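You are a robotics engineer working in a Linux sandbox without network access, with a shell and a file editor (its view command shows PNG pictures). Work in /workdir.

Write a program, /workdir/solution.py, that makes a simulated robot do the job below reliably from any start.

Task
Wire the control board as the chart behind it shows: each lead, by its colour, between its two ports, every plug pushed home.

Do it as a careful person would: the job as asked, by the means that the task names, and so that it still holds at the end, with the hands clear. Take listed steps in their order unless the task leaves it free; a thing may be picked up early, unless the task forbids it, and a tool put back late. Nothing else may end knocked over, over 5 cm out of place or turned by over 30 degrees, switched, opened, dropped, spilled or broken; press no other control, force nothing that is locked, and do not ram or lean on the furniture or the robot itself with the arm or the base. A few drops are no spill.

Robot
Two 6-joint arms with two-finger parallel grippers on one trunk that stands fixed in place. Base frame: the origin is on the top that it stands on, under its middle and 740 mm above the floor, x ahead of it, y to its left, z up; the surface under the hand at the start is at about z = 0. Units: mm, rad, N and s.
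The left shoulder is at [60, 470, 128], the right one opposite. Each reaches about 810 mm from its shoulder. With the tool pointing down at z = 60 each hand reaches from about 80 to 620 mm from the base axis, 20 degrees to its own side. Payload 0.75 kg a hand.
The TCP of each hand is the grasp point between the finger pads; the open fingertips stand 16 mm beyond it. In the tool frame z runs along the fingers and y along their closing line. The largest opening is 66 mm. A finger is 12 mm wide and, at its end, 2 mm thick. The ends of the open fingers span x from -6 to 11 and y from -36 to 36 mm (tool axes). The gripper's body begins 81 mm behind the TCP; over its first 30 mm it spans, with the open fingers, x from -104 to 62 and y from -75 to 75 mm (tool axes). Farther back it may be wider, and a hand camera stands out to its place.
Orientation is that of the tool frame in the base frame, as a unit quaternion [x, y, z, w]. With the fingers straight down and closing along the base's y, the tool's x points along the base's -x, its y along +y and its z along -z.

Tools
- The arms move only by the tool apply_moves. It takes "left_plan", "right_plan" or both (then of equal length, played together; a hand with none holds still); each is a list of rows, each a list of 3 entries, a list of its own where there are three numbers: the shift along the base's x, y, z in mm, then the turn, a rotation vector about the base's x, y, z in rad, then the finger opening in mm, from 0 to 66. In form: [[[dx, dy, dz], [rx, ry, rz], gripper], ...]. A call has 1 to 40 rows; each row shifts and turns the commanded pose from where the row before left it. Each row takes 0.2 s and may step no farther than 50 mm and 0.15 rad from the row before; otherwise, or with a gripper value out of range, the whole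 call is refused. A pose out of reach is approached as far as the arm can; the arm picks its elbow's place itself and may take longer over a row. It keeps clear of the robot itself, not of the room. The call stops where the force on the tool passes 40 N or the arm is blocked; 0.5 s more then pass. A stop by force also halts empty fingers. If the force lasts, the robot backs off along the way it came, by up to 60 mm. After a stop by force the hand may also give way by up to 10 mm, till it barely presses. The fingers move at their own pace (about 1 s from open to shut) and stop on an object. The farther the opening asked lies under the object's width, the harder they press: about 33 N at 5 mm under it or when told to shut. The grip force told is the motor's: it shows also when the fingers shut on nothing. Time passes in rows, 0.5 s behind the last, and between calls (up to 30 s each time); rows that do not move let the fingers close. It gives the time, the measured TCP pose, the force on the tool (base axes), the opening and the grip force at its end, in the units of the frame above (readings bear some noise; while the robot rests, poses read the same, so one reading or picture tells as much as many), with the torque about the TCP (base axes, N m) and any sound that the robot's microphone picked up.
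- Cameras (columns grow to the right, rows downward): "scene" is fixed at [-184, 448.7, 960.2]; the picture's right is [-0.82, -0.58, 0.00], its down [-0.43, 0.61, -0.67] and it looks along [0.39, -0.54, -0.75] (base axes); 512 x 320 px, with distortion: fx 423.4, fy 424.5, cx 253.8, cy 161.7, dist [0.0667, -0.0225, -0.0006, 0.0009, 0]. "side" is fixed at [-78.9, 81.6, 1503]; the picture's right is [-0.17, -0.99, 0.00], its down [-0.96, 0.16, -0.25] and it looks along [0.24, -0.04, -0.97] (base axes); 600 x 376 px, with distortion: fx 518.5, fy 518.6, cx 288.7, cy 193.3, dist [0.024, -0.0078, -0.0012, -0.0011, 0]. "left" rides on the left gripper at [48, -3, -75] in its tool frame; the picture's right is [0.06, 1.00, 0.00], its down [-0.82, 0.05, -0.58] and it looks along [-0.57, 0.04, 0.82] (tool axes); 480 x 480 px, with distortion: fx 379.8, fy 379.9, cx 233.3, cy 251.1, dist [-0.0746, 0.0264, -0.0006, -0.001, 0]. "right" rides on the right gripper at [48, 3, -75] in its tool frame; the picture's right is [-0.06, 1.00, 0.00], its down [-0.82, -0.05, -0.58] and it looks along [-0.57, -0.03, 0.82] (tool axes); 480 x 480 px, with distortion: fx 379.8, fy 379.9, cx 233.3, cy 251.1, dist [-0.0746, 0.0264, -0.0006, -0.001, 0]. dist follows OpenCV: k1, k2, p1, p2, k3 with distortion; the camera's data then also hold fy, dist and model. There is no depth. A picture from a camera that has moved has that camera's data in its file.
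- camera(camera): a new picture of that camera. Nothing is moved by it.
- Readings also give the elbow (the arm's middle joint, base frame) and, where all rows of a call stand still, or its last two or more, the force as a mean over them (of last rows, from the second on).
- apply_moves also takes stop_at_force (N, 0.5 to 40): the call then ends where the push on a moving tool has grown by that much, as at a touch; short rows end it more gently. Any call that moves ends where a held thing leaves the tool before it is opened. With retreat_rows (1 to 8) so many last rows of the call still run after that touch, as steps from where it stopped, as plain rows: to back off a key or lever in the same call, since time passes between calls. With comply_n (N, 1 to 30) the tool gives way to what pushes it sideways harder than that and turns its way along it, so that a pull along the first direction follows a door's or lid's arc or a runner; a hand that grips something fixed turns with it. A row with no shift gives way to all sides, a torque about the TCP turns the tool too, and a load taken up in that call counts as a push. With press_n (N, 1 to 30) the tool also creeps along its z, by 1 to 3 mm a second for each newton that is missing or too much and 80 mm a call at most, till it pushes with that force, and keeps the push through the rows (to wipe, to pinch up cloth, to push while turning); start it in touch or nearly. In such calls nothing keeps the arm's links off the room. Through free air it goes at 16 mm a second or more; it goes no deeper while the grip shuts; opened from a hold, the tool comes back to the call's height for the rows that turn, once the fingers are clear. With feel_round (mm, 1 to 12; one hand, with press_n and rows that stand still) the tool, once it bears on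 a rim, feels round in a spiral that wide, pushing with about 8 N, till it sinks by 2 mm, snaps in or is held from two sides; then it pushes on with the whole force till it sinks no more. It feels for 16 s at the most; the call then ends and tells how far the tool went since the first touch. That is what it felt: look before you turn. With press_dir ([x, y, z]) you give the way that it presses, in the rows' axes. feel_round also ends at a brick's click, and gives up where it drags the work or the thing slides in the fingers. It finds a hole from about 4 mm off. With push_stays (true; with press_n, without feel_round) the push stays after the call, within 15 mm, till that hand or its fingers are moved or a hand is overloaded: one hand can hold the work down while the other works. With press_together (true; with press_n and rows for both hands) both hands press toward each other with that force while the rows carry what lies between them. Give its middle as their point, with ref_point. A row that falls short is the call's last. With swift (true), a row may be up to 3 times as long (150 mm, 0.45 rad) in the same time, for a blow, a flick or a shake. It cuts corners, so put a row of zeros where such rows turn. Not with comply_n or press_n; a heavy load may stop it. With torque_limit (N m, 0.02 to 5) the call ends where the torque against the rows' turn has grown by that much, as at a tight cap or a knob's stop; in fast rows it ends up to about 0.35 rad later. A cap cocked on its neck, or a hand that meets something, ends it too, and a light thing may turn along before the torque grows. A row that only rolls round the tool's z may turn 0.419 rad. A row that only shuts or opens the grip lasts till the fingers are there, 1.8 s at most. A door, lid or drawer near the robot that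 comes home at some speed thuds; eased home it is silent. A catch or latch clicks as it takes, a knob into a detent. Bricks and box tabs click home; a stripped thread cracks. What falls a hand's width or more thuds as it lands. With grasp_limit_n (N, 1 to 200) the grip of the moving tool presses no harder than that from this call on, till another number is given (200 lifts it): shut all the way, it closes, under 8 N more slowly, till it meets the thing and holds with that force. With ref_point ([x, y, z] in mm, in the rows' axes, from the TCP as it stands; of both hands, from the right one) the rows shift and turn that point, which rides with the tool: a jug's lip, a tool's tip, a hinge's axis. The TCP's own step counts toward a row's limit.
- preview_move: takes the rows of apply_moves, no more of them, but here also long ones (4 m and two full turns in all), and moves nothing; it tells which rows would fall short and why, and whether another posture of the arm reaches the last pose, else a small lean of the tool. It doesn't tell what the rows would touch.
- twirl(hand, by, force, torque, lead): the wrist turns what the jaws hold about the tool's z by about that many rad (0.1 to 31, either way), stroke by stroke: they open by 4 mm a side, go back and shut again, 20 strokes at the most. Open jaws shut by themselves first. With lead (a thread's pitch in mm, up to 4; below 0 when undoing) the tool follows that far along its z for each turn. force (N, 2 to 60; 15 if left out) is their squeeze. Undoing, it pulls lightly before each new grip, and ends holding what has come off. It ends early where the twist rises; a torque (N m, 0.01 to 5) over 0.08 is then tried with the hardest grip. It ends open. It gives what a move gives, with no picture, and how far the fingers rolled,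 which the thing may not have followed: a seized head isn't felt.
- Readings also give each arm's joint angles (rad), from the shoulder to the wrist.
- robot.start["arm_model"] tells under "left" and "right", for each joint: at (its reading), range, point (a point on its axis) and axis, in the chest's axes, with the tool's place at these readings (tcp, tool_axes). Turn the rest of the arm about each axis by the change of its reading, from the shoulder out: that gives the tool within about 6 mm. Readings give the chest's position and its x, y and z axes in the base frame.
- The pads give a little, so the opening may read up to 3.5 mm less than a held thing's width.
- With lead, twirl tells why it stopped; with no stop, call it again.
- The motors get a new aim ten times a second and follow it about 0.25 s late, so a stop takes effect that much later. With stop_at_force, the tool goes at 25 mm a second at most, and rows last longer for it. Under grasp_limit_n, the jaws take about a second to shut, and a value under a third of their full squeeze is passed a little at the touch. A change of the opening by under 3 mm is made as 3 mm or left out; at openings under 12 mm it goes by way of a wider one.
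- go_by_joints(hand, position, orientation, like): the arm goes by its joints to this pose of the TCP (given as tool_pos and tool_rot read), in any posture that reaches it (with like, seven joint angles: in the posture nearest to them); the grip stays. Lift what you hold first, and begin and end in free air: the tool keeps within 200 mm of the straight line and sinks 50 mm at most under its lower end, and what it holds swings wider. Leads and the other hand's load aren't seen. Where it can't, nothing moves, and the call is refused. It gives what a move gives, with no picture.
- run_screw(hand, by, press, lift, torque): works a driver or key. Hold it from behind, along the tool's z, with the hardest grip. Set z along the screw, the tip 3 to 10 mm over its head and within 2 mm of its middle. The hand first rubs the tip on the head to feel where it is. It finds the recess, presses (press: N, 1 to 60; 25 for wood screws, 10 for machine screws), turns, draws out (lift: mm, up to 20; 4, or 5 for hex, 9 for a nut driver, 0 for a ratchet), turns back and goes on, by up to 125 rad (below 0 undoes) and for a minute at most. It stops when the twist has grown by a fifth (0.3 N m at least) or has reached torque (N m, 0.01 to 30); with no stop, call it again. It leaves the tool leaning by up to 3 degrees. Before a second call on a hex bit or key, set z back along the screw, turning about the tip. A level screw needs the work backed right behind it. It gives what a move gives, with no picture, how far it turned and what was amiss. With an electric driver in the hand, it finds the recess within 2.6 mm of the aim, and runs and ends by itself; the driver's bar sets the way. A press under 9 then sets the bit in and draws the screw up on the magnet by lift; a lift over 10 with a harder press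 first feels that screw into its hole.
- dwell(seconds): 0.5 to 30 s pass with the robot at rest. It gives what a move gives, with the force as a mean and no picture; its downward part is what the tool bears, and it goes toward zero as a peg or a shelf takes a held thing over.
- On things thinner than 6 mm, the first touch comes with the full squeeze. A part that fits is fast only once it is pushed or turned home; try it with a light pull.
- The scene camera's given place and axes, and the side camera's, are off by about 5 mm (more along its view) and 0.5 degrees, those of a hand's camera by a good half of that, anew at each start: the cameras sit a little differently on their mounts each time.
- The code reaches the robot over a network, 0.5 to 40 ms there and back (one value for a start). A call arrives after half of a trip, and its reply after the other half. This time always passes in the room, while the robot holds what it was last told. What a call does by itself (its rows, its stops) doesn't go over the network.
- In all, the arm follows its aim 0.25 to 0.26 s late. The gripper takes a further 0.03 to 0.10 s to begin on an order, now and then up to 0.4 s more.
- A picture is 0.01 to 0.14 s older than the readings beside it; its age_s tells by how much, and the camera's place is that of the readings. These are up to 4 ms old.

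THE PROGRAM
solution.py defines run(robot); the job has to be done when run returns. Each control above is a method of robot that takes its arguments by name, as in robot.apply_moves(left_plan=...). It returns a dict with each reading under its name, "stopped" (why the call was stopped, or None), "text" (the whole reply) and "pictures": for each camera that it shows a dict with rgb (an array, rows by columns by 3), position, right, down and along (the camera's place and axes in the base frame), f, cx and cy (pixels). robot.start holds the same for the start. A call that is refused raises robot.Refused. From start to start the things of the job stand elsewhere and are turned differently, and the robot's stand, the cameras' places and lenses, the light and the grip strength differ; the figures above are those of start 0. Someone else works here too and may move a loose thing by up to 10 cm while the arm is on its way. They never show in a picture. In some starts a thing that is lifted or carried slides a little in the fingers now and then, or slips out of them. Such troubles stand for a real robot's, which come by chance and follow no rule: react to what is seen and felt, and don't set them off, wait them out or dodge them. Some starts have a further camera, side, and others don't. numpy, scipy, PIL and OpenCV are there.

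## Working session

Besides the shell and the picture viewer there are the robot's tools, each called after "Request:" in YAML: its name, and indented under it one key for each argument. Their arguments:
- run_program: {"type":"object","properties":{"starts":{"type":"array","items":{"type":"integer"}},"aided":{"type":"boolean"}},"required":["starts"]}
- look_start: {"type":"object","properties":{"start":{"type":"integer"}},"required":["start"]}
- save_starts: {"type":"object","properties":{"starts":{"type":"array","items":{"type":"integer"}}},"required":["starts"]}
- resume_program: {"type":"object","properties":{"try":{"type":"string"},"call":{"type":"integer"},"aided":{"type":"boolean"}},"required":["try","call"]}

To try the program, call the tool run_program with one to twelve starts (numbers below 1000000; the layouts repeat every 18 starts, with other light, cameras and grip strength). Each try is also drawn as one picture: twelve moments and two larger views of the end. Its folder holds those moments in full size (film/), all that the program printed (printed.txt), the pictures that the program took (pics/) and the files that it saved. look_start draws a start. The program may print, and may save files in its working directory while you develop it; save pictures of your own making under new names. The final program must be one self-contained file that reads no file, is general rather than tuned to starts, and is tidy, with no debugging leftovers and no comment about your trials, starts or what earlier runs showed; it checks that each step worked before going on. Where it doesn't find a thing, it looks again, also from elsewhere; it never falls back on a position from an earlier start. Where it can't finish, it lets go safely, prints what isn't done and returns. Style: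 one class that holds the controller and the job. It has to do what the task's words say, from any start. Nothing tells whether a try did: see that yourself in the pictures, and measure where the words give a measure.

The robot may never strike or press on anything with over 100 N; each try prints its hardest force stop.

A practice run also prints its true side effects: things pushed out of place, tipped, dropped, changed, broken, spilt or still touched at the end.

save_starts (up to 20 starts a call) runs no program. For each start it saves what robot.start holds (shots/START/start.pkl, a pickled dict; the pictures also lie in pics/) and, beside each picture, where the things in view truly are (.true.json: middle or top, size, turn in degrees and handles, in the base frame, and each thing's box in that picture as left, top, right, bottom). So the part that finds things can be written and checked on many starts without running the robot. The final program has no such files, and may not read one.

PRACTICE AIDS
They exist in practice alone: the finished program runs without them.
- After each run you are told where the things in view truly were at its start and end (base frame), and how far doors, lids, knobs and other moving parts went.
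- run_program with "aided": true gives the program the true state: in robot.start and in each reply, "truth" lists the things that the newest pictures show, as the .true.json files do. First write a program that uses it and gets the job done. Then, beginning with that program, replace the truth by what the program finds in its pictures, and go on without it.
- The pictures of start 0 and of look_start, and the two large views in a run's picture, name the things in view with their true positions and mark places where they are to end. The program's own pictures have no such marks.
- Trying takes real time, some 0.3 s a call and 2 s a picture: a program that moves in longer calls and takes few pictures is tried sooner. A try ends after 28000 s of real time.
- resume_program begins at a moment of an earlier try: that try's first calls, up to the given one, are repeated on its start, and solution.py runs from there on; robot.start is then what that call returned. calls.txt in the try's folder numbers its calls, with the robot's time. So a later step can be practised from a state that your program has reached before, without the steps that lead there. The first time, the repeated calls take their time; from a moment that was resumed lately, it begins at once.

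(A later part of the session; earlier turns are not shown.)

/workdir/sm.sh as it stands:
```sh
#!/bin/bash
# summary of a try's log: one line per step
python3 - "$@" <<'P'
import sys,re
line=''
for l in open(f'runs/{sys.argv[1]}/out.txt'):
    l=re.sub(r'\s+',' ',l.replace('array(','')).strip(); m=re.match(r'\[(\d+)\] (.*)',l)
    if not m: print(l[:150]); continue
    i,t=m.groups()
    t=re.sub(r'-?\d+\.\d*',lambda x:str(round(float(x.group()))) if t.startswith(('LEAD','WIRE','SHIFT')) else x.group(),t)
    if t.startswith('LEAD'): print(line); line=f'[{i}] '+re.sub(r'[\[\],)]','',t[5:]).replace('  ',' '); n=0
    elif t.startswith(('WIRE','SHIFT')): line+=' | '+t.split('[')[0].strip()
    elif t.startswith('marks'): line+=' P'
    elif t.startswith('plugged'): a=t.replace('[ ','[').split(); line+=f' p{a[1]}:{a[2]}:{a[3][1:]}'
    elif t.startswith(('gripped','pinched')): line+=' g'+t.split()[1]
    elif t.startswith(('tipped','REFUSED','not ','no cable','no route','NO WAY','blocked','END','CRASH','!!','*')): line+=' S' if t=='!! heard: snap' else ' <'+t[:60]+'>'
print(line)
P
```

```bash
cd /workdir && sed -n 1401,1700p solution.py
```

```text
    def nose_place(self, hand, nose, port):
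        """Where a point of the hand is from a port's mouth, in the board's axes, and how the joints shift it."""
        T, J = forward(self.arm[hand], self.q[hand])
        mouth = inverse(self.socket(port))
        return apply(mouth @ self.hand_pose(hand), nose), mouth[:3, :3] @ (J[:3] + np.cross(J[3:].T, T[:3, :3] @ nose).T)

    def line_up(self, hand, nose, port, place):
        """Short, fine moves of the nose till it is at the mouth; the wrist's joints, which move in jerks, stay as they are."""
        at, J = self.nose_place(hand, nose, port)
        for out, gain in ((2.5, 1.0),) + ((0.3, 0.7),) * 7:
            way = (place - at - [out, 0, 0]) * gain
            way[0] = max(way[0], -1.5)
            self.follow(hand, [self.q[hand] + np.r_[np.linalg.solve(J[:, :3], way), 0, 0, 0]], rest=1)
            at, J = self.nose_place(hand, nose, port)
            if at[0] > -1.3 and np.abs(at - place)[1:].max() < 0.8:
                break

    def push(self, hand, nose, port, length, place):
        """Pushes the nose along the port's axis with a growing force, till it snaps home or proves to be on the face.

        Gives how deep it went.
        """
        unloaded, lag = self.aim[hand] - self.slack[hand] - self.q[hand], self.slack[hand][:3]
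        wrist, lift, snaps = self.aim[hand][3:], 0.0, self.snaps
        at, J = self.nose_place(hand, nose, port)
        for force in range(4, 29, 4):
            lift += 0.5 * (place[2] - at[2]) * (force > 4)
            way = np.clip(length + 0.7 - at[0], 0.5, 2.5), (place[1] - at[1]) * (at[0] < -0.8), place[2] - at[2] + lift
            aim = np.r_[self.q[hand][:3] + unloaded[:3] + lag + np.linalg.solve(J[:, :3], way), wrist]
            aim += J[0] / 1000 * force / STIFFNESS
            free = self.send(hand, [(self.aim[hand] + aim) / 2, aim, aim])
            at, J = self.nose_place(hand, nose, port)
            if free:
                self.slack[hand] = aim - self.q[hand] - unloaded
            if self.snaps > snaps:
                self.latched.add(port)
                return length
            if at[0] < 4 and np.abs(at - place)[1:].max() > 2.3:
                return 0
            if not free or (force >= 8 and at[0] < min(force / 4 - 1.2, 3)) or at[0] > length + 3:
                break
        return at[0]

    def insert(self, hand, colour, held, port):
        """Brings the held plug into a port; False if it sits badly in the fingers or finds no way in."""
        length = nose_length(colour)
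        for aside, up in ((0, 0), (0, 0), (0, 0.9), (0, -0.9), (1, 0), (-1, 0), (0, 1.8), (0, -1.8)):
            if not self.go(hand, self.socket(port, length + 35, 5) @ inverse(held), pace=15, rest=1) and not self.holds(hand):
                return False
            view = self.snap(hand)
            marks = self.register(view) or self.register(view, coarse=True)
            held = self.see_held(view, colour, held)
            if held is None or not sits_well(held):
                return False
            if not marks or not all(self.go(hand, self.socket(port, length + out) @ inverse(held), pace=10, rest=rest)
                                    for out, rest in ((20, 0), (11, 1))):
                continue
            marks = self.register(self.snap(hand))
            nose, place = apply(held, (length, 0, 0)), np.array([0, aside, up])
            self.line_up(hand, nose, port, place)
            if self.push(hand, nose, port, length, place) > 3:
                return True
            self.go(hand, self.socket(port, length + 8) @ inverse(held), pace=12)
        return False

    def strike(self, port):
        """Notes that a port is empty again."""
        del self.plugged[port]
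        self.latched.discard(port)
        self.stale |= around(self.socket(port, 80)[:3, 3], 100)

    def secure(self, hand, port):
        """Looks whether the plug in a port is home; if not, or if it wasn't heard to latch, pushes it on."""
        colour = self.plugged[port]
        grip, length = grip_on(girth(colour), ALONG + 2), nose_length(colour)
        for tries_left in (3, 2, 1, 0):
            out = self.see_plugged(hand, port)
            if out is None:
                self.strike(port)
                return False
            home = out < 0.8 and port in self.latched
            if home or not tries_left:
                return home
            self.grip[hand] = girth(colour)[0] + 9
            if all(self.settle(hand, raised(self.socket(port, out) @ grip, over), 2) for over in (18, 0)):
                nose = apply(inverse(self.hand_pose(hand)) @ self.socket(port, out), (length, 0, 0))
                self.set_grip(hand, 0)
                if self.push(hand, nose, port, length, np.zeros(3)) > length - 0.5:
                    self.latched.add(port)
            self.let_go(hand)

    # ------------------------------------------------------------------------ taking stock

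    def free_ports(self, colour):
        return [port for port in self.chart[colour] if port not in self.plugged]

    def take_stock(self):
        """Reads the leads and their loose plugs off the map."""
        field = self.bench & self.strip(450, 500)
        self.likes = {colour: (likeness(self.tone, colour) * field).astype(np.float32) for colour in LEADS}
        self.likes["white"] *= ~widened(self.likes["blue"] > 0.5, 2.5)
        for colour, ports in self.chart.items():
            ends, self.loose[colour] = [self.socket(port) for port in ports if port in self.plugged], []
            for plug in spot_plugs(self.likes[colour], LEADS[colour][0]) if len(ends) < 2 else []:
                if not ends or (len(ends) == 1 and 50 < apart(plug, ends[0]) < CABLE + 2 * BODY + 25):
                    ends.append(plug)
                    self.loose[colour].append(plug)

    def extent(self, colour):
        """The cells of the map that a lead with a loose plug covers, and those next to them."""
        labels = cv2.connectedComponents(np.uint8(widened(self.likes[colour] > 0.4, 10)))[1]
        own = [labels[around(body_middle(plug), 3)].max() for plug in self.loose[colour]]
        return widened(np.isin(labels, own) & (labels > 0), 10)

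    def look_for(self, colour):
        """Looks where a lead should be, and ever farther round that, till all its loose plugs are found."""
        near = self.extent(colour) & ~self.stale
        for wanted in (near, widened(near | self.extent(colour) | self.stale, 110), self.strip(400, 480)):
            self.survey(wanted)
            self.take_stock()
            if len(self.loose[colour]) == len(self.free_ports(colour)):
                break

    def loops(self):
        """The cells of the map that the wired leads hang over or enclose."""
        cells = np.zeros(self.bench.shape, np.float32)
        for colour, ports in self.chart.items():
            if not self.free_ports(colour):
                left, right = (PORTS[port][0] for port in ports)
                radius, depth = max((left - right) / 2 + 10, 48), 168 - 0.37 * (left - right)
                ends = map_pixels(apply(self.board(), [(x, (left + right) / 2, 0) for x in (0, radius - depth)]))
                cv2.line(cells, *np.int32(ends).tolist(), 1.0, int(2 * radius))
        return cells

    def other_leads(self, colour):
        """The cells of the map that are taken by all but this lead."""
        cells = np.max([like for each, like in self.likes.items() if each != colour], 0) > 0.45
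        cells &= ~widened(self.likes[colour] > 0.5, 1.5)
        for each, plugs in self.loose.items():
            for plug in plugs:
                nose = apply(plug, (nose_length(each) / 2, 0, 0))
                cells = cells & ~around(nose, 10) if each == colour else cells | around(nose, 6)
        return cells

    def room(self, colour):
        """How far each cell of the map is from all that is in the way of this lead."""
        return room_from(self.other_leads(colour) | ~(self.bench & self.strip(450, 500)))

    def cable(self, colour, plug, length):
        """Points along a lying plug and so much of its cable, one to each STEP."""
        return np.array([*apply(plug, grid(np.arange(-STEP, -BODY, -STEP), [0], [0])),
                         *(T[:3, 3] for T in follow_cable(self.likes[colour], plug, length))])

    def covered(self, colour, points, others):
        """Which of these points of a lead have one of the others lying over them."""
        above = np.max([read_map(self.likes[each], points) for each in others] + [np.zeros(len(points))], 0) > 0.5
        return above & (read_map(self.likes[colour], points) < 0.4)

    def caught(self, colour, plug):
        """How far behind a plug's front its cable last runs under a wired lead; 0 if it doesn't."""
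        points = self.cable(colour, plug, 140)
        middles = (points[1:] + points[:-1]) / 2
        wired = [each for each in self.chart if not self.free_ports(each)]
        under = self.covered(colour, points[1:], wired) | self.covered(colour, middles, wired)
        return STEP * (2 + np.flatnonzero(under).max()) if under.any() else 0

    def urgency(self, colour):
        """Lowest for the lead to go on with: one half wired, else one that lies on top, near the board or with
        one plug already in a wired loop."""
        if len(self.free_ports(colour)) == 1 or not self.loose[colour]:
            return -np.inf
        points = np.vstack([self.cable(colour, plug, CABLE / 2) for plug in self.loose[colour]])
        covered = self.covered(colour, points, [each for each in self.chart if each != colour and self.free_ports(each)])
        enclosed = read_map(self.loops(), [body_middle(plug) for plug in self.loose[colour]]).max()
        return 40 * min(covered.sum(), 3) - 30 * enclosed - np.mean(apply(inverse(self.board()), points)[:, 0])

    # ------------------------------------------------------------------------ planning

    def clear_of_board(self, target, width):
        """Whether fingers that open round a thing of this width stay off the modules and the plugs in them."""
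        hand = inverse(self.board()) @ target
        flare = apply(hand, grid((-16, 20), np.array([-1, 1]) * (width / 2 + 29.5), [-32]))
        x, y, _ = apply(hand, grid((-8, 4, 16), np.linspace(-1, 1, 7) * (width / 2 + 18), [-12])).T
        return (np.all((flare[:, 0] < -1) | (np.abs(flare[:, 1]) > BOARD_END))
                and not any(np.any((x > -BODY - BOOT) & (np.abs(y - PORTS[port][0]) < 9)) for port in self.plugged))

    def on_bench(self, point):
        return read_map(self.bench.view(np.uint8), point + grid((-12, 12), (-12, 12), [0])).all()

    def cornered(self, point):
        """By how much a place is too near a shoulder for the hands to work there."""
        return max(200 - min(np.linalg.norm(self.arm[hand]["point"][0][:2] - point[:2]) for hand in HANDS), 0)

    def may_lie(self, T):
        """Whether a place is on the open bench before the board."""
        x, y, _ = apply(inverse(self.board()), T[:3, 3])
        return x < -50 and abs(y) < BOARD_END + 40 and T[0, 3] > 70 and self.on_bench(T[:3, 3]) and self.cornered(T[:3, 3]) < 25

    def can_turn(self, hand, start, end, turn):
        """Whether the arm reaches two poses, and its wrist can turn from one to the other by about so much."""
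        first = self.reaches(hand, start)
        last = None if first is None else self.reaches(hand, end)
        if last is None or min(first[2], last[2]) < 0.75:
            return False
        return abs((last[5] - last[0] - first[5] + first[0]) * (1 if hand == "left" else -1) - turn) < np.pi

    def feasible(self, hand, poses):
        """Whether the arm can come down to the first of these poses, go through them all and rise again."""
        poses = [raised(poses[0], 50), *poses, raised(poses[-1], 50)]
        q = self.reaches(hand, poses[0])
        return q is not None and self.route(hand, poses[1:], poses[0], q, 60) is not None

    def other_end(self, colour, plug):
        """The pose of a lead's other plug, and its port if it is plugged in."""
        for port in self.chart[colour]:
            if port in self.plugged:
                return self.socket(port), port
        others = [other for other in self.loose[colour] if other is not plug]
        return others[0] if others else bent(plug, 0, CABLE + BODY), None

    def turn_home(self, plug, other, port, taken):
        """The turn that points a plug at its port without winding up the cable; taken is the other plug's port."""
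        way = wrap(bearing(other[:3, 3], plug[:3, 3]) - self.state[3])
        if taken is not None:
            way = wrap(way - np.pi) + (np.pi if port < taken else -np.pi)
        return -way - wrap(heading(plug) - self.state[3] - way)

    def carriers(self, colour, plug, port, turn):
        """The hands that can take a lying plug and bring it to a port, each with the least slew that it needs."""
        grip, found = usual_grip(colour), []
        for hand in HANDS:
            if self.reaches(hand, self.socket(port) @ grip) is None:
                continue
            for slew in np.array([0, 12, 24]) * np.sign(turn) * DEG:
                target = slewed(plug, slew) @ grip
                if (self.clear_of_board(target, girth(colour)[0])
                        and self.can_turn(hand, target, self.socket(port) @ grip, turn - slew)):
                    found.append((hand, slew))
                    break
        return found

    def dead_end(self, colour, port):
        """Whether, with one plug in this port, the other can lie nowhere on the bench so that a hand can wire it."""
        socket, second = self.socket(port), sum(self.chart[colour]) - port
        tails = (hanging(socket, self.socket(port, 140)[:3, 3] + [0, aside, 0], 1) for aside in 100 * np.tan(np.arange(-80, 81, 10) * DEG))
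        return not any(self.may_lie(tail) and self.carriers(colour, tail, second, self.turn_home(tail, socket, second, port))
                       for tail in tails)

    def awkwardness(self, colour, plug, other, taken, ports, room, loops, weight=1):
        """What speaks against leaving a loose plug in a place; weight is that of its lying badly for the hands."""
        body = apply(plug, [(0, 0, 0), MIDDLE, (-BODY, 0, 0)])
        cost = 1.5 * max(30 - read_map(room, body).min(), 0) + 100 * read_map(loops, body).max() + 2.5 * self.cornered(body[1])
        turns = {port: self.turn_home(plug, other, port, taken) for port in ports}
        slews = [abs(slew) for port in ports for _, slew in self.carriers(colour, plug, port, turns[port])]
        return cost + 12 * min(map(abs, turns.values())) + weight * min(slews + [50 * DEG]) / DEG + 60 * (not self.may_lie(plug))

    def repeats(self, colour, kind, T, within):
        """How often this kind of thing was tried with a lead at about this place."""
        return sum(each == kind and apart(T, before) < within for each, before in self.tried[colour])

    def hindrance(self, colour, room, target, width, kind):
        """What speaks against a grip: too little room for the fingers, and that it was tried before."""
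        clearance = finger_room(room, target, width)
        again = (60 if kind == "shift" else 120) * self.repeats(colour, kind, target, 12)
        return np.inf if clearance < 2.5 else 40 * max(6 - clearance, 0) + again

    def wirings(self, colour, room, loops):
        """Ways to bring a loose plug to a port, as costs and the arguments of wire()."""
        grip, free = usual_grip(colour), self.free_ports(colour)
        dead_ends = [port for port in free if len(free) == 2 and self.dead_end(colour, port)]
        for plug, port in itertools.product(self.loose[colour], free):
            other, taken = self.other_end(colour, plug)
            turn = self.turn_home(plug, other, port, taken)
            hands = self.carriers(colour, plug, port, turn)
            start = np.r_[plug[:2, 3], CARRY]
            end = self.socket(port, nose_length(colour) + 35, CARRY - PORT_Z)[:3, 3]
            aside = apply(inverse(self.board()), start)[1]
            tugs = [apply(self.board(), (x, np.clip(aside + y, -340, 340), CARRY))
                    for x in (-200, -290) for y in (-150, -75, 0, 75, 150)] if taken is None else []
            for stops in [[]] + [[tug] for tug in tugs if self.on_bench(tug)] if hands else []:
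                points = np.array([start, *stops, end])
                cost = 0.04 * np.linalg.norm(np.diff(points, axis=0), axis=1).sum()
                if taken is None:
                    dragged, tangle = trail([*points, self.socket(port, 40)[:3, 3]], body_middle(other), loops)
                    tail = hanging(self.socket(port), dragged, 0.87)
                    crossed = np.sin(bearing(other[:3, 3], start) - self.state[3]) * (1 if port == free[1] else -1)
                    cost += tangle + 120 * max(crossed, 0) + 250 * (port in dead_ends)
                    cost += self.awkwardness(colour, tail, self.socket(port), port, [sum(free) - port], room, loops)
                else:
                    tail = other
                    cost += 60 * read_map(loops, start)[0] + 400 * (self.caught(colour, plug) > 0) + 12 * abs(turn)
                for hand, slew in hands:
                    stations = [flat(*start, heading(plug) + slew)]
                    stations += [T for stop in stops for T in glide(stations[0], stop, 0)]
                    stations += glide(stations[-1], end, turn - slew)
                    stretch = np.linalg.norm(self.arm[hand]["point"][0][:2] - points[[0, -1], :2], axis=1) @ (0.02, 0.05)
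                    extra = self.hindrance(colour, room, slewed(plug, slew) @ grip, girth(colour)[0], hand)
                    yield cost + stretch + extra + abs(slew) / DEG, (colour, hand, plug, slew, port, stations, tail)
```

```bash
cd /workdir && sed -n 1701,1940p solution.py
```

```text
    def holds_on(self, colour, plug, room, loops):
        """Ways to take hold of a loose plug or of the cable behind it.

        Gives, by its distance from the plug's front, each hold's pose and size and its grips as cost, pose and hand.
        """
        holds = [(BODY / 2, plug @ pose(shift=MIDDLE), girth(colour))]
        holds += [(BODY + STEP * (k + 1), T, (THICK, THICK))
                  for k, T in enumerate(follow_cable(self.likes[colour], plug, 132)) if k >= 5 and k % 3 == 2]
        found, caught = [], self.caught(colour, plug)
        for back, hold, size in holds:
            grips = []
            for flip, tilt in grid((0, np.pi), (0, 20, -20)):
                grip = flat(0, 0, 0, flip) @ grip_on(size, 5, LEAN, tilt * DEG)
                cost = self.hindrance(colour, room, hold @ grip, size[0], "shift") + abs(tilt) + flip
                cost += 0.4 * back + 1.5 * max(back - 110, 0) + 100 * read_map(loops, hold[:3, 3])[0] + 300 * (back < caught)
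                if cost < np.inf and self.clear_of_board(hold @ grip, size[0]):
                    grips += [(cost, grip, hand) for hand in HANDS if self.reaches(hand, hold @ grip) is not None]
            if grips and read_map(self.likes[colour], hold[:3, 3])[0] > 0.4:
                found.append((back, hold, size, grips))
        return sorted(found, key=lambda each: min(grip[0] for grip in each[3]))[:5]

    def shifts(self, colour, room, loops):
        """Ways to lay a loose plug in a better place, by its body or its cable, as costs and the arguments of shift()."""
        for plug in self.loose[colour]:
            other, taken = self.other_end(colour, plug)
            for back, hold, size, grips in self.holds_on(colour, plug, room, loops):
                for cost, place in places_round(other, CABLE + BODY - back, taken is not None):
                    place = flat(*place[:2, 3], hold[2, 3], heading(place))
                    goal = place @ inverse(hold) @ plug
                    goal = goal if taken is None else hanging(other, goal[:3, 3], 0.95)
                    change = np.linalg.norm(gap(plug, goal) * [1, 1, 1, 70, 70, 70])
                    if change < 25 or not self.may_lie(place) or not self.may_lie(goal):
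                        continue
                    cost += 0.05 * change + 60 * read_map(loops, place[:3, 3])[0] + 40 * self.repeats(colour, "goal", goal, 20)
                    cost += self.awkwardness(colour, goal, other, taken, self.free_ports(colour), room, loops, 4 if back < BODY else 1.5)
                    if taken is None:
                        dragged, tangle = trail([plug[:3, 3], goal[:3, 3]], body_middle(other), loops)
                        cost += tangle + 2.5 * self.cornered(dragged) + 4 * max(back - 80, 0)
                    stations = [raised(hold, LIFT)]
                    stations += glide(stations[0], raised(place, LIFT)[:3, 3], wrap(heading(place) - heading(hold)))
                    for extra, grip, hand in grips:
                        yield cost + extra, (colour, hand, hold, size, grip, stations, goal)

    def tows(self, colour, room, loops):
        """Ways to tow a half-wired lead onto the open bench by its wired plug, as costs and the arguments of unplug()."""
        (hold, port), size = self.other_end(colour, None), girth(colour)
        tail = body_middle((self.loose[colour] or [bent(hold, 0, CABLE + BODY)])[0])
        out = [self.socket(port, nose_length(colour) + 35, up) for up in (0, CARRY - PORT_Z)]
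        for place in apply(self.board(), grid(np.arange(-290, -120, 40), np.arange(-360, 361, 40), [size[1] / 2])):
            span, way = np.linalg.norm(place - tail), bearing(tail, place)
            dragged, tangle = trail([place, place], tail, loops)
            goal, other = flat(*place, way), flat(*(dragged if span > TRAIL else tail), way + np.pi)
            if span < CABLE or not self.may_lie(goal):
                continue
            cost = tangle + max(TRAIL + 100 - span, 0) + 40 * self.repeats(colour, "goal", goal, 50)
            cost += 20 * max(10 - finger_room(room, goal @ usual_grip(colour), size[0]), 0)
            cost += sum(self.awkwardness(colour, *ends, None, self.chart[colour], room, loops) for ends in ((goal, other), (other, goal)))
            stations = out + glide(out[1], raised(goal, LIFT)[:3, 3], wrap(way - heading(hold)))
            for hand in HANDS:
                yield cost, (colour, hand, hold, size, usual_grip(colour), stations, goal)

    def can_wire(self, colour, hand, plug, slew, port, stations, _):
        path = [slewed(plug, slew), *stations, self.socket(port, 40), self.socket(port)]
        return self.feasible(hand, [T @ usual_grip(colour) for T in path])

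    def can_shift(self, _, hand, hold, size, grip, stations, __):
        place = raised(stations[-1], -LIFT)
        return (self.clear_of_board(place @ grip, size[0])
                and self.can_turn(hand, hold @ grip, place @ grip, wrap(heading(place) - heading(hold)))
                and self.feasible(hand, [T @ grip for T in [hold, *stations, place]]))

    def cheapest(self, ways, possible):
        """The cheapest of the ways that the arms can go, as its cost and arguments."""
        ways = sorted((way for way in ways if way[0] < np.inf), key=lambda way: way[0])
        return next((way for way in ways if possible(*way[1])), (np.inf, None))

    # ------------------------------------------------------------------------ the job

    def wire(self, colour, hand, plug, slew, port, stations, tail):
        """Takes a plug, carries it to its port and pushes it home."""
        grip = usual_grip(colour)
        self.tried[colour].append((hand, slewed(plug, slew) @ grip))
        view = self.hover(hand, slewed(plug, slew) @ grip)
        if view is None:
            return
        self.take_stock()
        plug = next((T for T in self.loose[colour] if apart(T, plug) < 25 and T[:, 0] @ plug[:, 0] > 0.9), plug)
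        seen = self.see_lying(view, colour, plug, 5)
        if seen is None or finger_room(self.room(colour), slewed(seen, slew) @ grip, girth(colour)[0]) < 1.5:
            return
        held = self.pick(hand, colour, seen, slew)
        stations = [T @ grip for T in [raised(slewed(lying(seen, colour), slew), 3), *stations]]
        if held is None or not sits_well(held):
            self.tried[colour].append((HANDS[hand == "left"], stations[0]))
            self.put_back(hand, stations[:1])
            return
        self.stale |= self.extent(colour)
        if self.go(hand, *stations[1:]) and self.insert(hand, colour, held, port):
            self.let_go(hand)
            self.plugged[port] = colour
            self.stale |= around(body_middle(tail), 60) | around(self.socket(port, 90)[:3, 3], 40)
            self.secure(hand, port)
        else:
            self.put_back(hand, stations)

    def shift(self, colour, hand, hold, size, grip, stations, goal):
        """Takes a lead by a plug or by its cable, and lays that end down elsewhere."""
        self.tried[colour] += [("shift", hold @ grip), ("goal", goal)]
        if self.hover(hand, hold @ grip) is None:
            return
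        self.take_stock()
        across = np.arange(-size[0] / 2 - 8, size[0] / 2 + 8.1, 0.5)
        profile = read_map(self.likes[colour], apply(hold, grid((-4, 0, 4), across, [0]))).reshape(3, -1).mean(0)
        target = hold @ pose(shift=(0, profile @ across / max(profile.sum(), 1), 0)) @ grip
        if profile.sum() < size[0] or finger_room(self.room(colour), target, size[0]) < 1.5:
            return
        self.grip[hand] = size[0] + 9
        if all(self.settle(hand, raised(target, over), tries) for over, tries in ((18, 1), (7, 1), (0, 3))):
            opening = self.set_grip(hand, 0)
            if opening < 1.2:
                self.set_grip(hand, size[0] + 9)
                self.settle(hand, raised(target, -2), 2)
                opening = self.set_grip(hand, 0)
            if opening < size[0] + 2:
                self.stale |= self.extent(colour) | around(goal[:3, 3], 60)
                self.lay_down(hand, [T @ grip for T in stations], raised(target, 3), 1.5 if size[0] > THICK else 6)
        self.let_go(hand)

    def unplug(self, colour, hand, hold, size, grip, stations, goal):
        """Draws the wired plug of a half-wired lead out again, and lays the lead down elsewhere."""
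        port = self.other_end(colour, None)[1]
        self.tried[colour].append(("goal", goal))
        if self.see_plugged(hand, port) is None:
            self.strike(port)
            return
        self.grip[hand] = size[0] + 9
        if all(self.settle(hand, raised(hold @ grip, over), 2) for over in (18, 0)) and self.close_on(hand, size[0]):
            self.latched.discard(port)
            drawn = self.go(hand, stations[0] @ grip, pace=6, rest=1)
            if drawn and self.holds(hand):
                self.popped = False
                self.strike(port)
                self.stale |= self.extent(colour) | around(goal[:3, 3], 60)
                self.lay_down(hand, [T @ grip for T in stations[1:]], stations[1] @ grip, 1.5)
        self.let_go(hand)

    def advance(self, colour, may_shift, limit):
        """One step on with a lead: a plug into its port if that can well be done, else into a better place.

        The limit is what a shift may cost; wiring may cost a detour more.
        """
        self.look_for(colour)
        room, loops = self.room(colour), self.loops()
        cost, wiring = self.cheapest(self.wirings(colour, room, loops), self.can_wire)
        if may_shift and cost > DETOUR + 30:
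            other_cost, shifting = self.cheapest(self.shifts(colour, room, loops), self.can_shift)
            if other_cost < min(cost - DETOUR, limit):
                self.shift(*shifting)
                return
        if cost < limit + DETOUR:
            self.wire(*wiring)

    def work_on(self, colour, limit):
        """Wires one lead. If the second plug takes steps that cost more than the limit, or too many, the first
        is taken out again, lest other leads be wired across this one."""
        for free, steps in ((2, 4), (1, 5)):
            for step in range(1, steps + 1):
                if len(self.free_ports(colour)) == free:
                    self.advance(colour, step < steps, limit if free == 1 else np.inf)
                if self.popped:
                    self.check_all()
        if len(self.free_ports(colour)) == 1:
            self.look_for(colour)
            _, towing = self.cheapest(self.tows(colour, self.room(colour), self.loops()), self.can_shift)
            if towing is not None:
                self.unplug(*towing)

    def wire_all(self):
        """Works on each open lead in turn, twice over if need be; one that makes no headway waits for the others."""
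        turns = dict.fromkeys(self.chart, 0)
        while waiting := [colour for colour in self.chart if self.free_ports(colour) and turns[colour] < 2]:
            self.survey(self.stale)
            self.take_stock()
            for colour in waiting:
                if not self.loose[colour]:
                    self.look_for(colour)
            colour = min(waiting, key=lambda each: (turns[each], self.urgency(each)))
            for limit in (DETOUR * (1 + 2 * turns[colour]), DETOUR * (1.5 + 3 * turns[colour])):
                self.work_on(colour, limit)
            turns[colour] += 1

    def check_all(self):
        """Looks at each plug once more and pushes home what has come loose; gives the leads that aren't done."""
        home, popped, before = set(), self.popped, (self.snaps, len(self.plugged))
        self.popped = False
        for port in sorted(self.plugged):
            hand = self.nearer_hand(self.socket(port)[:3, 3])
            if self.travel(hand, raised(self.socket(port) @ usual_grip(self.plugged[port]), 45), 90, 0) and self.secure(hand, port):
                home.add(port)
        if self.popped or (popped and before == (self.snaps, len(self.plugged))):
            self.latched.clear()
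        return [colour for colour, ports in self.chart.items() if not set(ports) <= home & self.latched]

    def prepare(self):
        """Finds the board, calibrates the arms and reads the chart; gives what went wrong, if anything."""
        for hand in HANDS:
            self.park(hand)
        first = self.find_board()
        if first is None:
            return "the board wasn't found"
        for hand in (first, HANDS[first == "left"]):
            if not self.calibrate(hand) and not self.calibrate(hand):
                return f"the {hand} hand's camera couldn't make out the board"
        self.lay_out_bench()
        return None if self.read_chart() else "the chart couldn't be read"

    def run(self):
        trouble = self.prepare()
        if trouble is None:
            self.survey(self.strip(330, 420))
            for _ in range(3):
                self.wire_all()
                undone = self.check_all()
                if not undone:
                    break
            else:
                trouble = "leads not wired or not home: " + ", ".join(undone)
        for hand in (self.busy, HANDS[self.busy == "left"]):
            self.let_go(hand)
            self.park(hand)
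        print("All leads are wired." if trouble is None else "Not done: " + trouble)


def run(robot):
    Wiring(robot).run()
```

```bash
cd /workdir && cat sm2.sh && cat lg.sh && cat src/x_dev.py && for s in 153 171 189 144 147 158 145 149 151 155 160 161; do echo "== $s"; grep -c . runs/032_start$s/printed.txt; done; ./sm2.sh 032_start161 150 | head -80
```

```text
#!/bin/bash
./sm.sh $1 | sed -e 's/\( p[0-9]*:[0-9.]*:[-0-9.]*\)\{8,\}/ CHECK/' | cut -c1-${2:-200}
#!/bin/bash
awk -F'[][]' -v a=$2 -v b=$3 '$2>=a && $2<=b' runs/$1/out.txt | sed -e 's/array(//g' -e 's/  */ /g' | cut -c1-${4:-100}


import pickle as _pickle, time as _time
np.set_printoptions(suppress=True, linewidth=220, precision=1)
_out = open('out.txt', 'w', buffering=1)
class Tap:
    """development only: records every call"""
    def __init__(self, robot):
        self._r = robot; self.start = robot.start; self.Refused = robot.Refused; self.log = [('start', {}, self.slim(robot.start, True))]; self.truth = robot.start.get('truth'); Tap.me = self
    def slim(self, r, keep=False):
        r = dict(r); r['pictures'] = {c: dict(p, rgb=cv2.imencode('.png', p['rgb'])[1] if keep else None) for c, p in r.get('pictures', {}).items()}; return r
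    def __getattr__(self, name):
        def call(**kw):
            r = getattr(self._r, name)(**kw); self.log.append((name, kw, self.slim(r)))
            if r.get('truth'): self.truth = r['truth']
            if r.get('t', 0) > 2600: raise TimeoutError('too long')
            t = [l for l in r['text'].split('\n') if not l.startswith(('left_', 'right_', 'chest', 't:', 'left joints allow', 'right joints allow', 'stops so far', 'hardest', 'taken', 'picture'))]
            t = ' '.join(t)
            for a, b in (('the commanded pose is now the measured one', ''), ('(the readings are from after the stop)', ''), ('tool went since the first touch', 'went'), ('it sank and bears again, or is held from two sides', 'sank'), ('hand out of reach, approached as far as the arm can', 'OOR'), ('the force on the tool passed its limit', 'FORCE'), ('stopped in row', 'row')): t = t.replace(a, b)
            if t and name != 'camera': say('      !!', t[:160])
            return r
        return call
    def save(self): _pickle.dump(self.log, open('log.pkl', 'wb'))
def say(*a): print(f'[{len(Tap.me.log)-1}]', *a, file=_out)
def degs(z): return np.r_[z[:3], np.degrees(z[3:])]
def note(**kw): Tap.me.log[-1][2].setdefault('note', {}).update(kw)
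def tplug(name, near):
    c = [t for t in Tap.me.truth or [] if t['name'] == name + ' plug']
    if not c: return np.eye(4), 0
    t = min(c, key=lambda t: np.hypot(*(np.array(t['centre'][:2]) - near[:2])))
    return flat(*t['centre'], (t['yaw'] + 90) * DEG) @ pose(shift=(t['size'][2] / 2 - SHAPES[LEADS[name][0]]['nose'][0], 0, 0)), t['tilt']
_snap = Wiring.snap
def _snap2(self, h):
    v = _snap(self, h); note(eye=v['eye'], mount=self.mount[h], board=self.board(), state=self.state.copy(), aim=self.aim[h].copy()); return v
Wiring.snap = _snap2
MAPS = []
def dump(w):
    MAPS.append(dict(i=len(Tap.me.log) - 1, tone=cv2.imencode('.png', np.uint8(np.int8(np.clip(w.tone * 40, -127, 127)).astype(int) + 128))[1], seen=cv2.imencode('.png', np.uint8(np.isfinite(w.slant)))[1], state=w.state.copy(), plugged=dict(w.plugged), tried={k: list(v) for k, v in w.tried.items()}))
def run(robot):
    import gzip, traceback
    tap = Tap(robot)
    try:
        w = Wiring(tap); w.run(); say('END t', w.reply['t'], 'snaps', w.snaps, sorted(w.plugged))
        w.forget(); w.survey(w.strip(130, 280)); dump(w)
        for h in HANDS: w.park(h)
    except Exception as e:
        say('CRASH', repr(e), ' '.join(f'{f.name}:{f.lineno}' for f in traceback.extract_tb(e.__traceback__))); print('crash', repr(e)[:100])
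    tap.save()
    with gzip.open('maps.pkl.gz', 'wb', 1) as f: _pickle.dump(MAPS, f)
== 153
1
== 171
1
== 189
1
== 144
1
== 147
1
== 158
1
== 145
1
== 149
1
== 151
1
== 155
1
== 160
1
== 161
1

[66] green -39 -335 -96 -27 -43 84 t 125 | WIRE 92 right 11 12 g14.8 P S p11:1.0:0.2
[105] green -45 -87 48 t 172 | SHIFT 73 right 5 inf g1.8
[123] green -91 -113 48 t 202 | SHIFT 59 right 5 inf g2.8
[141] green -156 -95 96 t 232 | WIRE 54 right 10 0 g14.8 P S p10:0.88:0.1
[175] white -48 318 84 -57 19 -90 t 277 | WIRE 84 left 5 0 g14.8 P <!! heard: snap row 3 (left hand): FORCE at 40 N ;> p5:0.83:-0.2
[209] white -88 223 72 t 323 | SHIFT 68 left 5 inf g2.8
[228] white -144 198 78 t 357 | WIRE 54 left 3 0 g14.8 P S p3:1.0:-0.
[265] orange -88 -70 90 -85 -360 -96 t 417 | WIRE 68 right 6 0 g11.2 P S p6:1.0:0.5
[300] orange -138 -209 -84 t 469 | WIRE 51 right 8 0 g11.4 P S p8:0.5:1.3
[336] red -109 309 84 -123 17 -90 t 518 | WIRE 106 left 0 0 g11.2 P S p0:0.96:1.
[367] red -149 78 -96 t 556 | WIRE 58 left 1 0 g11.2 P S p1:0.91:0.7
[403] blue -276 -41 -102 -234 248 78 t 604 | WIRE 62 left 2 0 g14.8 P S p2:1.0:0.
[433] blue -240 24 -138 t 644 | WIRE 74 left 4 0 g15.0 P S p4:1.0:0.1
[478] yellow -224 -173 -102 -243 112 108 t 716 | WIRE 68 right 9 12 g14.8 P S p9:1.0:0.5
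[513] yellow -227 -31 126 t 761 | WIRE 66 right 7 0 g14.8 P S CHECK <END t 848.4 snaps 12 [0, 1, 2, 3, 4, 5, 6, 7, 8, 9, 10, 11]>
```

```bash
cd /workdir && for s in 153 171 189 144 147 158 145 149 151 155 160; do echo "== $s"; ./sm2.sh 032_start$s 170 | grep -v -E '\| (WIRE [0-9]+ (left|right) [0-9]+ -?[0-9]+ g[0-9.]+ P S p[0-9]+:[0-9.]+:[-0-9.]+|SHIFT [0-9]+ (left|right) [0-9]+ [a-z0-9]+ g[0-9.]+)$' | grep -v '^$'; done
```

```text
== 153
[162] green -18 -361 -72 -122 -92 102 t 296 | WIRE 159 right 11 12 g14.8 P P P S p11:1.0:1.
[258] orange -58 -52 84 -87 -348 -96 t 408 | WIRE 171 right 6 0 g11.3 P P P S p6:1.0:0.6
[351] red -140 1 -102 -131 295 90 t 526 | WIRE 43 left 0 0 g11.3 P P S p0:0.94:0.9
[533] blue -221 17 -126 t 755 | WIRE 67 left 4 0 g14.8 P S CHECK <END t 837.9 snaps 12 [0, 1, 2, 3, 4, 5, 6, 7, 8, 9, 10, 11]>
== 171
[122] white -17 -39 -30 t 252 | WIRE 46 left 5 0 g14.8 P P S p5:0.78:0.3
[175] green -18 -361 -72 -123 -92 102 t 316 | WIRE 181 right 11 12 g14.8 P P P S p11:1.0:0.8
[409] yellow -185 -321 -96 -182 -34 78 t 606 | WIRE 61 right 7 0 g14.8 P P S p7:1.0:0.4
[510] blue -228 -27 -96 -208 266 84 t 764 | WIRE 56 left 2 0 g14.8 P P S p2:1.0:0.1
[558] blue -226 22 -132 t 821 | WIRE 68 left 4 0 g14.8 P S CHECK <END t 907.6 snaps 12 [0, 1, 2, 3, 4, 5, 6, 7, 8, 9, 10, 11]>
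== 189
[263] green -99 -115 60 t 471 | WIRE 44 right 10 0 g19.0 <tipped 55 -80.0 0.0 60.0>
[317] orange -87 -349 -96 -63 -61 84 t 552 | WIRE 213 right 6 0 g11.2 P P S p6:0.98:0.6
[463] yellow -184 -322 -96 -182 -35 78 t 742 | WIRE 60 right 7 0 g15.0 P P P S p7:1.0:0.2
[611] blue -221 16 -126 t 944 | WIRE 67 left 4 0 g14.8 P S CHECK <END t 1023.4 snaps 12 [0, 1, 2, 3, 4, 5, 6, 7, 8, 9, 10, 11]>
== 144
[188] orange -140 -203 -90 t 292 | WIRE 47 right 8 0 g11.5 P P S p8:0.49:0.6
[496] blue -240 198 132 t 723 | WIRE 73 right 2 0 g14.8 P p2:1.0:-4.9 S CHECK <END t 836.6 snaps 12 [0, 1, 2, 3, 4, 5, 6, 7, 8, 9, 10, 11]>
== 147
[220] white -68 375 97 -35 81 -83 t 319 | WIRE 197 left 3 0 g14.9 P P S p3:1.0:0.2
[276] white -36 -9 -35 t 397 | WIRE 41 right 5 0 g14.9 P P S p5:0.8:0.1
[399] red -37 286 67 -151 15 -119 t 563 | WIRE 64 left 0 0 g11.3 P p0:1.0:-5.8 S p0:0.9:0.7
[546] blue -168 238 91 t 797 | WIRE 60 left 2 0 g14.9 P P S CHECK <END t 893.0 snaps 12 [0, 1, 2, 3, 4, 5, 6, 7, 8, 9, 10, 11]>
== 158
[66] orange -23 -373 -91 -30 -81 89 t 120 | WIRE 96 right 8 0 g11.3 P S p8:0.45:1.6 p8:0.5:1.3
[201] white -107 222 71 t 328 <NO WAY inf 253.130693475081>
[203] white -108 223 71 t 333 <NO WAY inf inf>
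[205] white -107 224 71 t 335 <NO WAY inf inf>
[207] white -107 224 71 t 338 <NO WAY inf 227.71766792078628>
[209] white -108 222 71 t 342 <NO WAY inf None>
[211] white -109 223 71 t 344 | SHIFT 38 right UNPLUG p5:0.78:0.1 g14.8 <!! heard: pop>
[462] yellow -242 -330 -103 -205 -47 77 t 696 | WIRE 65 right 7 0 g14.8 P P S p7:1.0:0.4
[602] blue -240 38 -139 t 892 | WIRE 74 left 4 0 g14.8 P P S CHECK <END t 994.4 snaps 13 [0, 1, 2, 3, 4, 5, 6, 7, 8, 9, 10, 11]>
== 145
[69] orange -27 -365 -90 -48 -75 90 t 161 | WIRE 50 right 6 0 g11.3 P p6:1.0:-4.6 S p6:0.98:0.6
[163] white -103 76 -84 -67 364 66 t 277 | WIRE 97 left 5 0 g14.8 P P S p5:0.89:0.2
[335] green -139 -260 -96 -129 30 84 t 508 | WIRE 51 right 11 0 g14.8 P P S p11:0.98:0.8
[380] green -160 -92 96 t 562 | WIRE 54 right 10 0 g14.8 P P S p10:0.86:0.6
[429] blue -216 13 -90 -245 306 96 t 619 | WIRE 55 left 2 0 g14.8 P P S p2:1.0:0.
[475] blue -220 14 -126 t 682 | WIRE 66 left 4 0 g14.8 P P S p4:1.0:0.2
[526] yellow -266 24 96 -251 -266 -90 t 754 | SHIFT 47 right 16 inf <blocked [-0.2 -0.5 3.7] [3.1, -2.8, 16.8]>
[535] yellow -252 -266 -90 -262 25 90 t 786 | SHIFT 65 right 5 inf <blocked [ 0.4 -0.5 3.7] [1.1, -0.8, 16.9]>
[611] yellow -152 1 90 t 921 | WIRE 58 right 7 0 g14.8 P S CHECK <END t 1004.7 snaps 12 [0, 1, 2, 3, 4, 5, 6, 7, 8, 9, 10, 11]>
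== 149
[281] yellow -92 -242 -59 t 430 | WIRE 35 right 9 0 g15.0 P P S p9:1.0:0.4
[556] blue -148 9 -83 t 861 | WIRE 53 right 4 0 g15.0 P P S CHECK <END t 957.4 snaps 12 [0, 1, 2, 3, 4, 5, 6, 7, 8, 9, 10, 11]>
== 151
[156] white -94 26 -96 -66 322 84 t 278 | WIRE 52 right 5 0 g14.8 P P S p5:0.8:0.1
[231] white -98 219 72 t 389 | WIRE 50 left 3 0 g14.8 P P P S p3:1.0:0.1
[429] yellow -198 -247 -96 -197 39 84 t 640 | WIRE 53 right 9 0 g14.8 P p9:1.0:-4.1 S p9:1.0:0.1
[480] yellow -206 -13 114 t 703 | WIRE 62 right 7 0 g14.8 P P S p7:1.0:0.4
[528] blue -231 -74 -96 -205 222 84 t 760 | WIRE 57 left 2 0 g15.1 P P S p2:1.0:0.2
[575] blue -232 27 -132 t 824 | WIRE 71 left 4 0 g14.8 P P S CHECK <END t 918.3 snaps 12 [0, 1, 2, 3, 4, 5, 6, 7, 8, 9, 10, 11]>
== 155
[69] white -46 334 85 -53 40 -95 t 140 | WIRE 64 left 5 0 g14.8 P P P S p5:0.97:0.3
[186] orange -52 -348 -89 -85 -62 91 t 288 | WIRE 53 right 6 0 g11.3 P p6:1.0:-3.1 S p6:1.0:0.
[234] orange -119 -236 -89 t 344 | WIRE 55 right 8 0 g11.4 P P p8:0.6:-2.6 S p8:0.49:0.9
[409] green -161 -90 97 t 561 | WIRE 56 right 10 0 g14.9 P P S p10:0.89:0.5
[460] yellow -211 -255 -101 -178 31 79 t 618 | WIRE 67 right 9 12 g14.9 P P P S p9:1.0:0.4
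[518] yellow -198 -8 109 t 679 | WIRE 65 right 7 0 g14.8 P P S p7:1.0:0.3
[564] blue -228 -48 -89 -243 246 91 t 736 | WIRE 58 left 2 0 g14.9 P p2:1.0:-2.3 S p2:1.0:0.2
[612] blue -224 23 -131 t 792 | WIRE 70 left 4 0 g14.8 P S CHECK <END t 877.1 snaps 12 [0, 1, 2, 3, 4, 5, 6, 7, 8, 9, 10, 11]>
== 160
[96] white -47 -71 -48 t 162 | WIRE 46 right 5 0 g14.8 P P S p5:0.79:0.2
[148] red -100 307 96 -55 23 -84 t 246 | WIRE 250 left 0 0 g11.2 P P p0:1.0:-4.9 S p0:0.94:0.
[302] orange -138 67 78 t 473 | WIRE 53 right 6 0 g11.2 P p6:1.0:-4.5 S p6:1.0:0.1
[562] blue -206 233 114 t 813 | WIRE 89 left 2 -24 g15.0 P S CHECK <END t 894.8 snaps 12 [0, 1, 2, 3, 4, 5, 6, 7, 8, 9, 10, 11]>
```

```bash
cd /workdir && cp solution.py /tmp/before.py && cat final.sh && for f in src/[a-g]_*.py; do awk -v f=$f 'length($0)>120 && $0 !~ /#D$/ {print f":"FNR": "$0}' $f; done
```

```text
#!/bin/bash
cd /workdir
cat src/{a_geom,b_plug,c_ctrl,d_look,e_hand,f_plan,g_job}.py | grep -v '#D$' > solution.py
printf '\n\ndef run(robot):\n    Wiring(robot).run()\n' >> solution.py
python lint.py solution.py
src/a_geom.py:340:                     rows.append(np.r_[point, pixel, np.array([-line[1], line[0]]) / np.linalg.norm(line), sigma * size, index])
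src/b_plug.py:27:     return np.sign(ways) * (np.array([front - back, width, height]) / 2 - bevel) + bevel * ways + [(front + back) / 2, 0, 0]
src/b_plug.py:109:             rows.append(np.r_[point, pixel, outward * np.sign(outward @ (pixel - pixels.mean(0))), 3 if at_nose else part])
src/b_plug.py:130:     fall = np.where(plain[:, None], np.minimum(slope * 0.6, 0.7), like[:, :-8] - like[:, 8:]) * (free[:, :-8] & free[:, 8:])
src/b_plug.py:153:         fall = np.where(by_contrast(rows, colour), np.minimum(contrast * 0.3, 0.5), sample(like, inner) - sample(like, outer))
src/b_plug.py:252:     """Where the cable may be laid that is held so far behind a plug, each place with a cost; a plug that isn't fixed may be towed."""
src/b_plug.py:253:     for bend, twist in (grid(np.arange(-140, 141, 10), [0]) if fixed else grid(np.arange(-120, 121, 20), (0, 35, -35))) * DEG:
src/b_plug.py:279:     z = fit(view, T, prior, lambda T, reach: find_outline(view, T, colour, reach), (5, 3, 2), offset(inverse(T) @ guess),
src/c_ctrl.py:86:             rows = [[step[:3].tolist(), step[3:].tolist(), float(self.grip[hand])] for step in map(gap, poses, poses[1:])]
src/d_look.py:20:         path = list(np.linspace(start, end, 2 + int(np.max(np.abs(end - start) / [0.04, 0.04, 0.05, 0.08, 0.06, 0.08])))[1:])
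src/d_look.py:113:             target = self.viewpoint(hand, point, 380, self.state[3] + yaw * (-DEG if hand == "left" else DEG), lean * DEG, 150)
src/d_look.py:180:         self.bench = (apply(inverse(self.board()), CELLS)[..., 0] < -LIP - 2) & (CELLS[..., 0] > 20) & ~around((0, 0), 60)
src/e_hand.py:5:         """A lying plug's pose from a close picture, less any roll, or None; doubt is how far it may be from where it was."""
src/e_hand.py:55:             guess, _ = search_plug(view, expected, colour, np.zeros((1, 3)), grid(np.arange(-11, 2, 0.7), *[(-1, 0, 1)] * 2))
src/e_hand.py:102:         """Shuts the fingers, and once more if they stop on a plug's edges; says whether they hold it across this width."""
src/e_hand.py:116:         """Lifts a plug that is held by its narrow faces, rolls it where the arm has room to, and lets it slide off flat."""
src/e_hand.py:168:         """Carries what the hand holds through the stations and lowers it; back to the start if it is caught on the way."""
src/e_hand.py:185:         return apply(mouth @ self.hand_pose(hand), nose), mouth[:3, :3] @ (J[:3] + np.cross(J[3:].T, T[:3, :3] @ nose).T)
src/e_hand.py:188:         """Short, fine moves of the nose till it is at the mouth; the wrist's joints, which move in jerks, stay as they are."""
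src/e_hand.py:230:             if not self.go(hand, self.socket(port, length + 35, 5) @ inverse(held), pace=15, rest=1) and not self.holds(hand):
src/f_plan.py:83:         covered = self.covered(colour, points, [each for each in self.chart if each != colour and self.free_ports(each)])
src/f_plan.py:107:         return x < -50 and abs(y) < BOARD_END + 40 and T[0, 3] > 70 and self.on_bench(T[:3, 3]) and self.cornered(T[:3, 3]) < 25
src/f_plan.py:155:         tails = (hanging(socket, self.socket(port, 140)[:3, 3] + [0, aside, 0], 1) for aside in 100 * np.tan(np.arange(-80, 81, 10) * DEG))
src/f_plan.py:156:         return not any(self.may_lie(tail) and self.carriers(colour, tail, second, self.turn_home(tail, socket, second, port))
src/f_plan.py:162:         cost = 1.5 * max(30 - read_map(room, body).min(), 0) + 100 * read_map(loops, body).max() + 2.5 * self.cornered(body[1])
src/f_plan.py:165:         return cost + 12 * min(map(abs, turns.values())) + weight * min(slews + [50 * DEG]) / DEG + 60 * (not self.may_lie(plug))
src/f_plan.py:206:                     stretch = np.linalg.norm(self.arm[hand]["point"][0][:2] - points[[0, -1], :2], axis=1) @ (0.02, 0.05)
src/f_plan.py:224:                 cost += 0.4 * back + 1.5 * max(back - 110, 0) + 100 * read_map(loops, hold[:3, 3])[0] + 300 * (back < caught)
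src/f_plan.py:232:         """Ways to lay a loose plug in a better place, by its body or its cable, as costs and the arguments of shift()."""
src/f_plan.py:243:                     cost += 0.05 * change + 60 * read_map(loops, place[:3, 3])[0] + 40 * self.repeats(colour, "goal", goal, 20)
src/f_plan.py:244:                     cost += self.awkwardness(colour, goal, other, taken, self.free_ports(colour), room, loops, 4 if back < BODY else 1.5)
src/f_plan.py:254:         """Ways to tow a half-wired lead onto the open bench by its wired plug, as costs and the arguments of unplug()."""
src/f_plan.py:266:             cost += sum(self.awkwardness(colour, *ends, None, self.chart[colour], room, loops) for ends in ((goal, other), (other, goal)))
src/g_job.py:135:             if self.travel(hand, raised(self.socket(port) @ usual_grip(self.plugged[port]), 45), 90, 0) and self.secure(hand, port):
```

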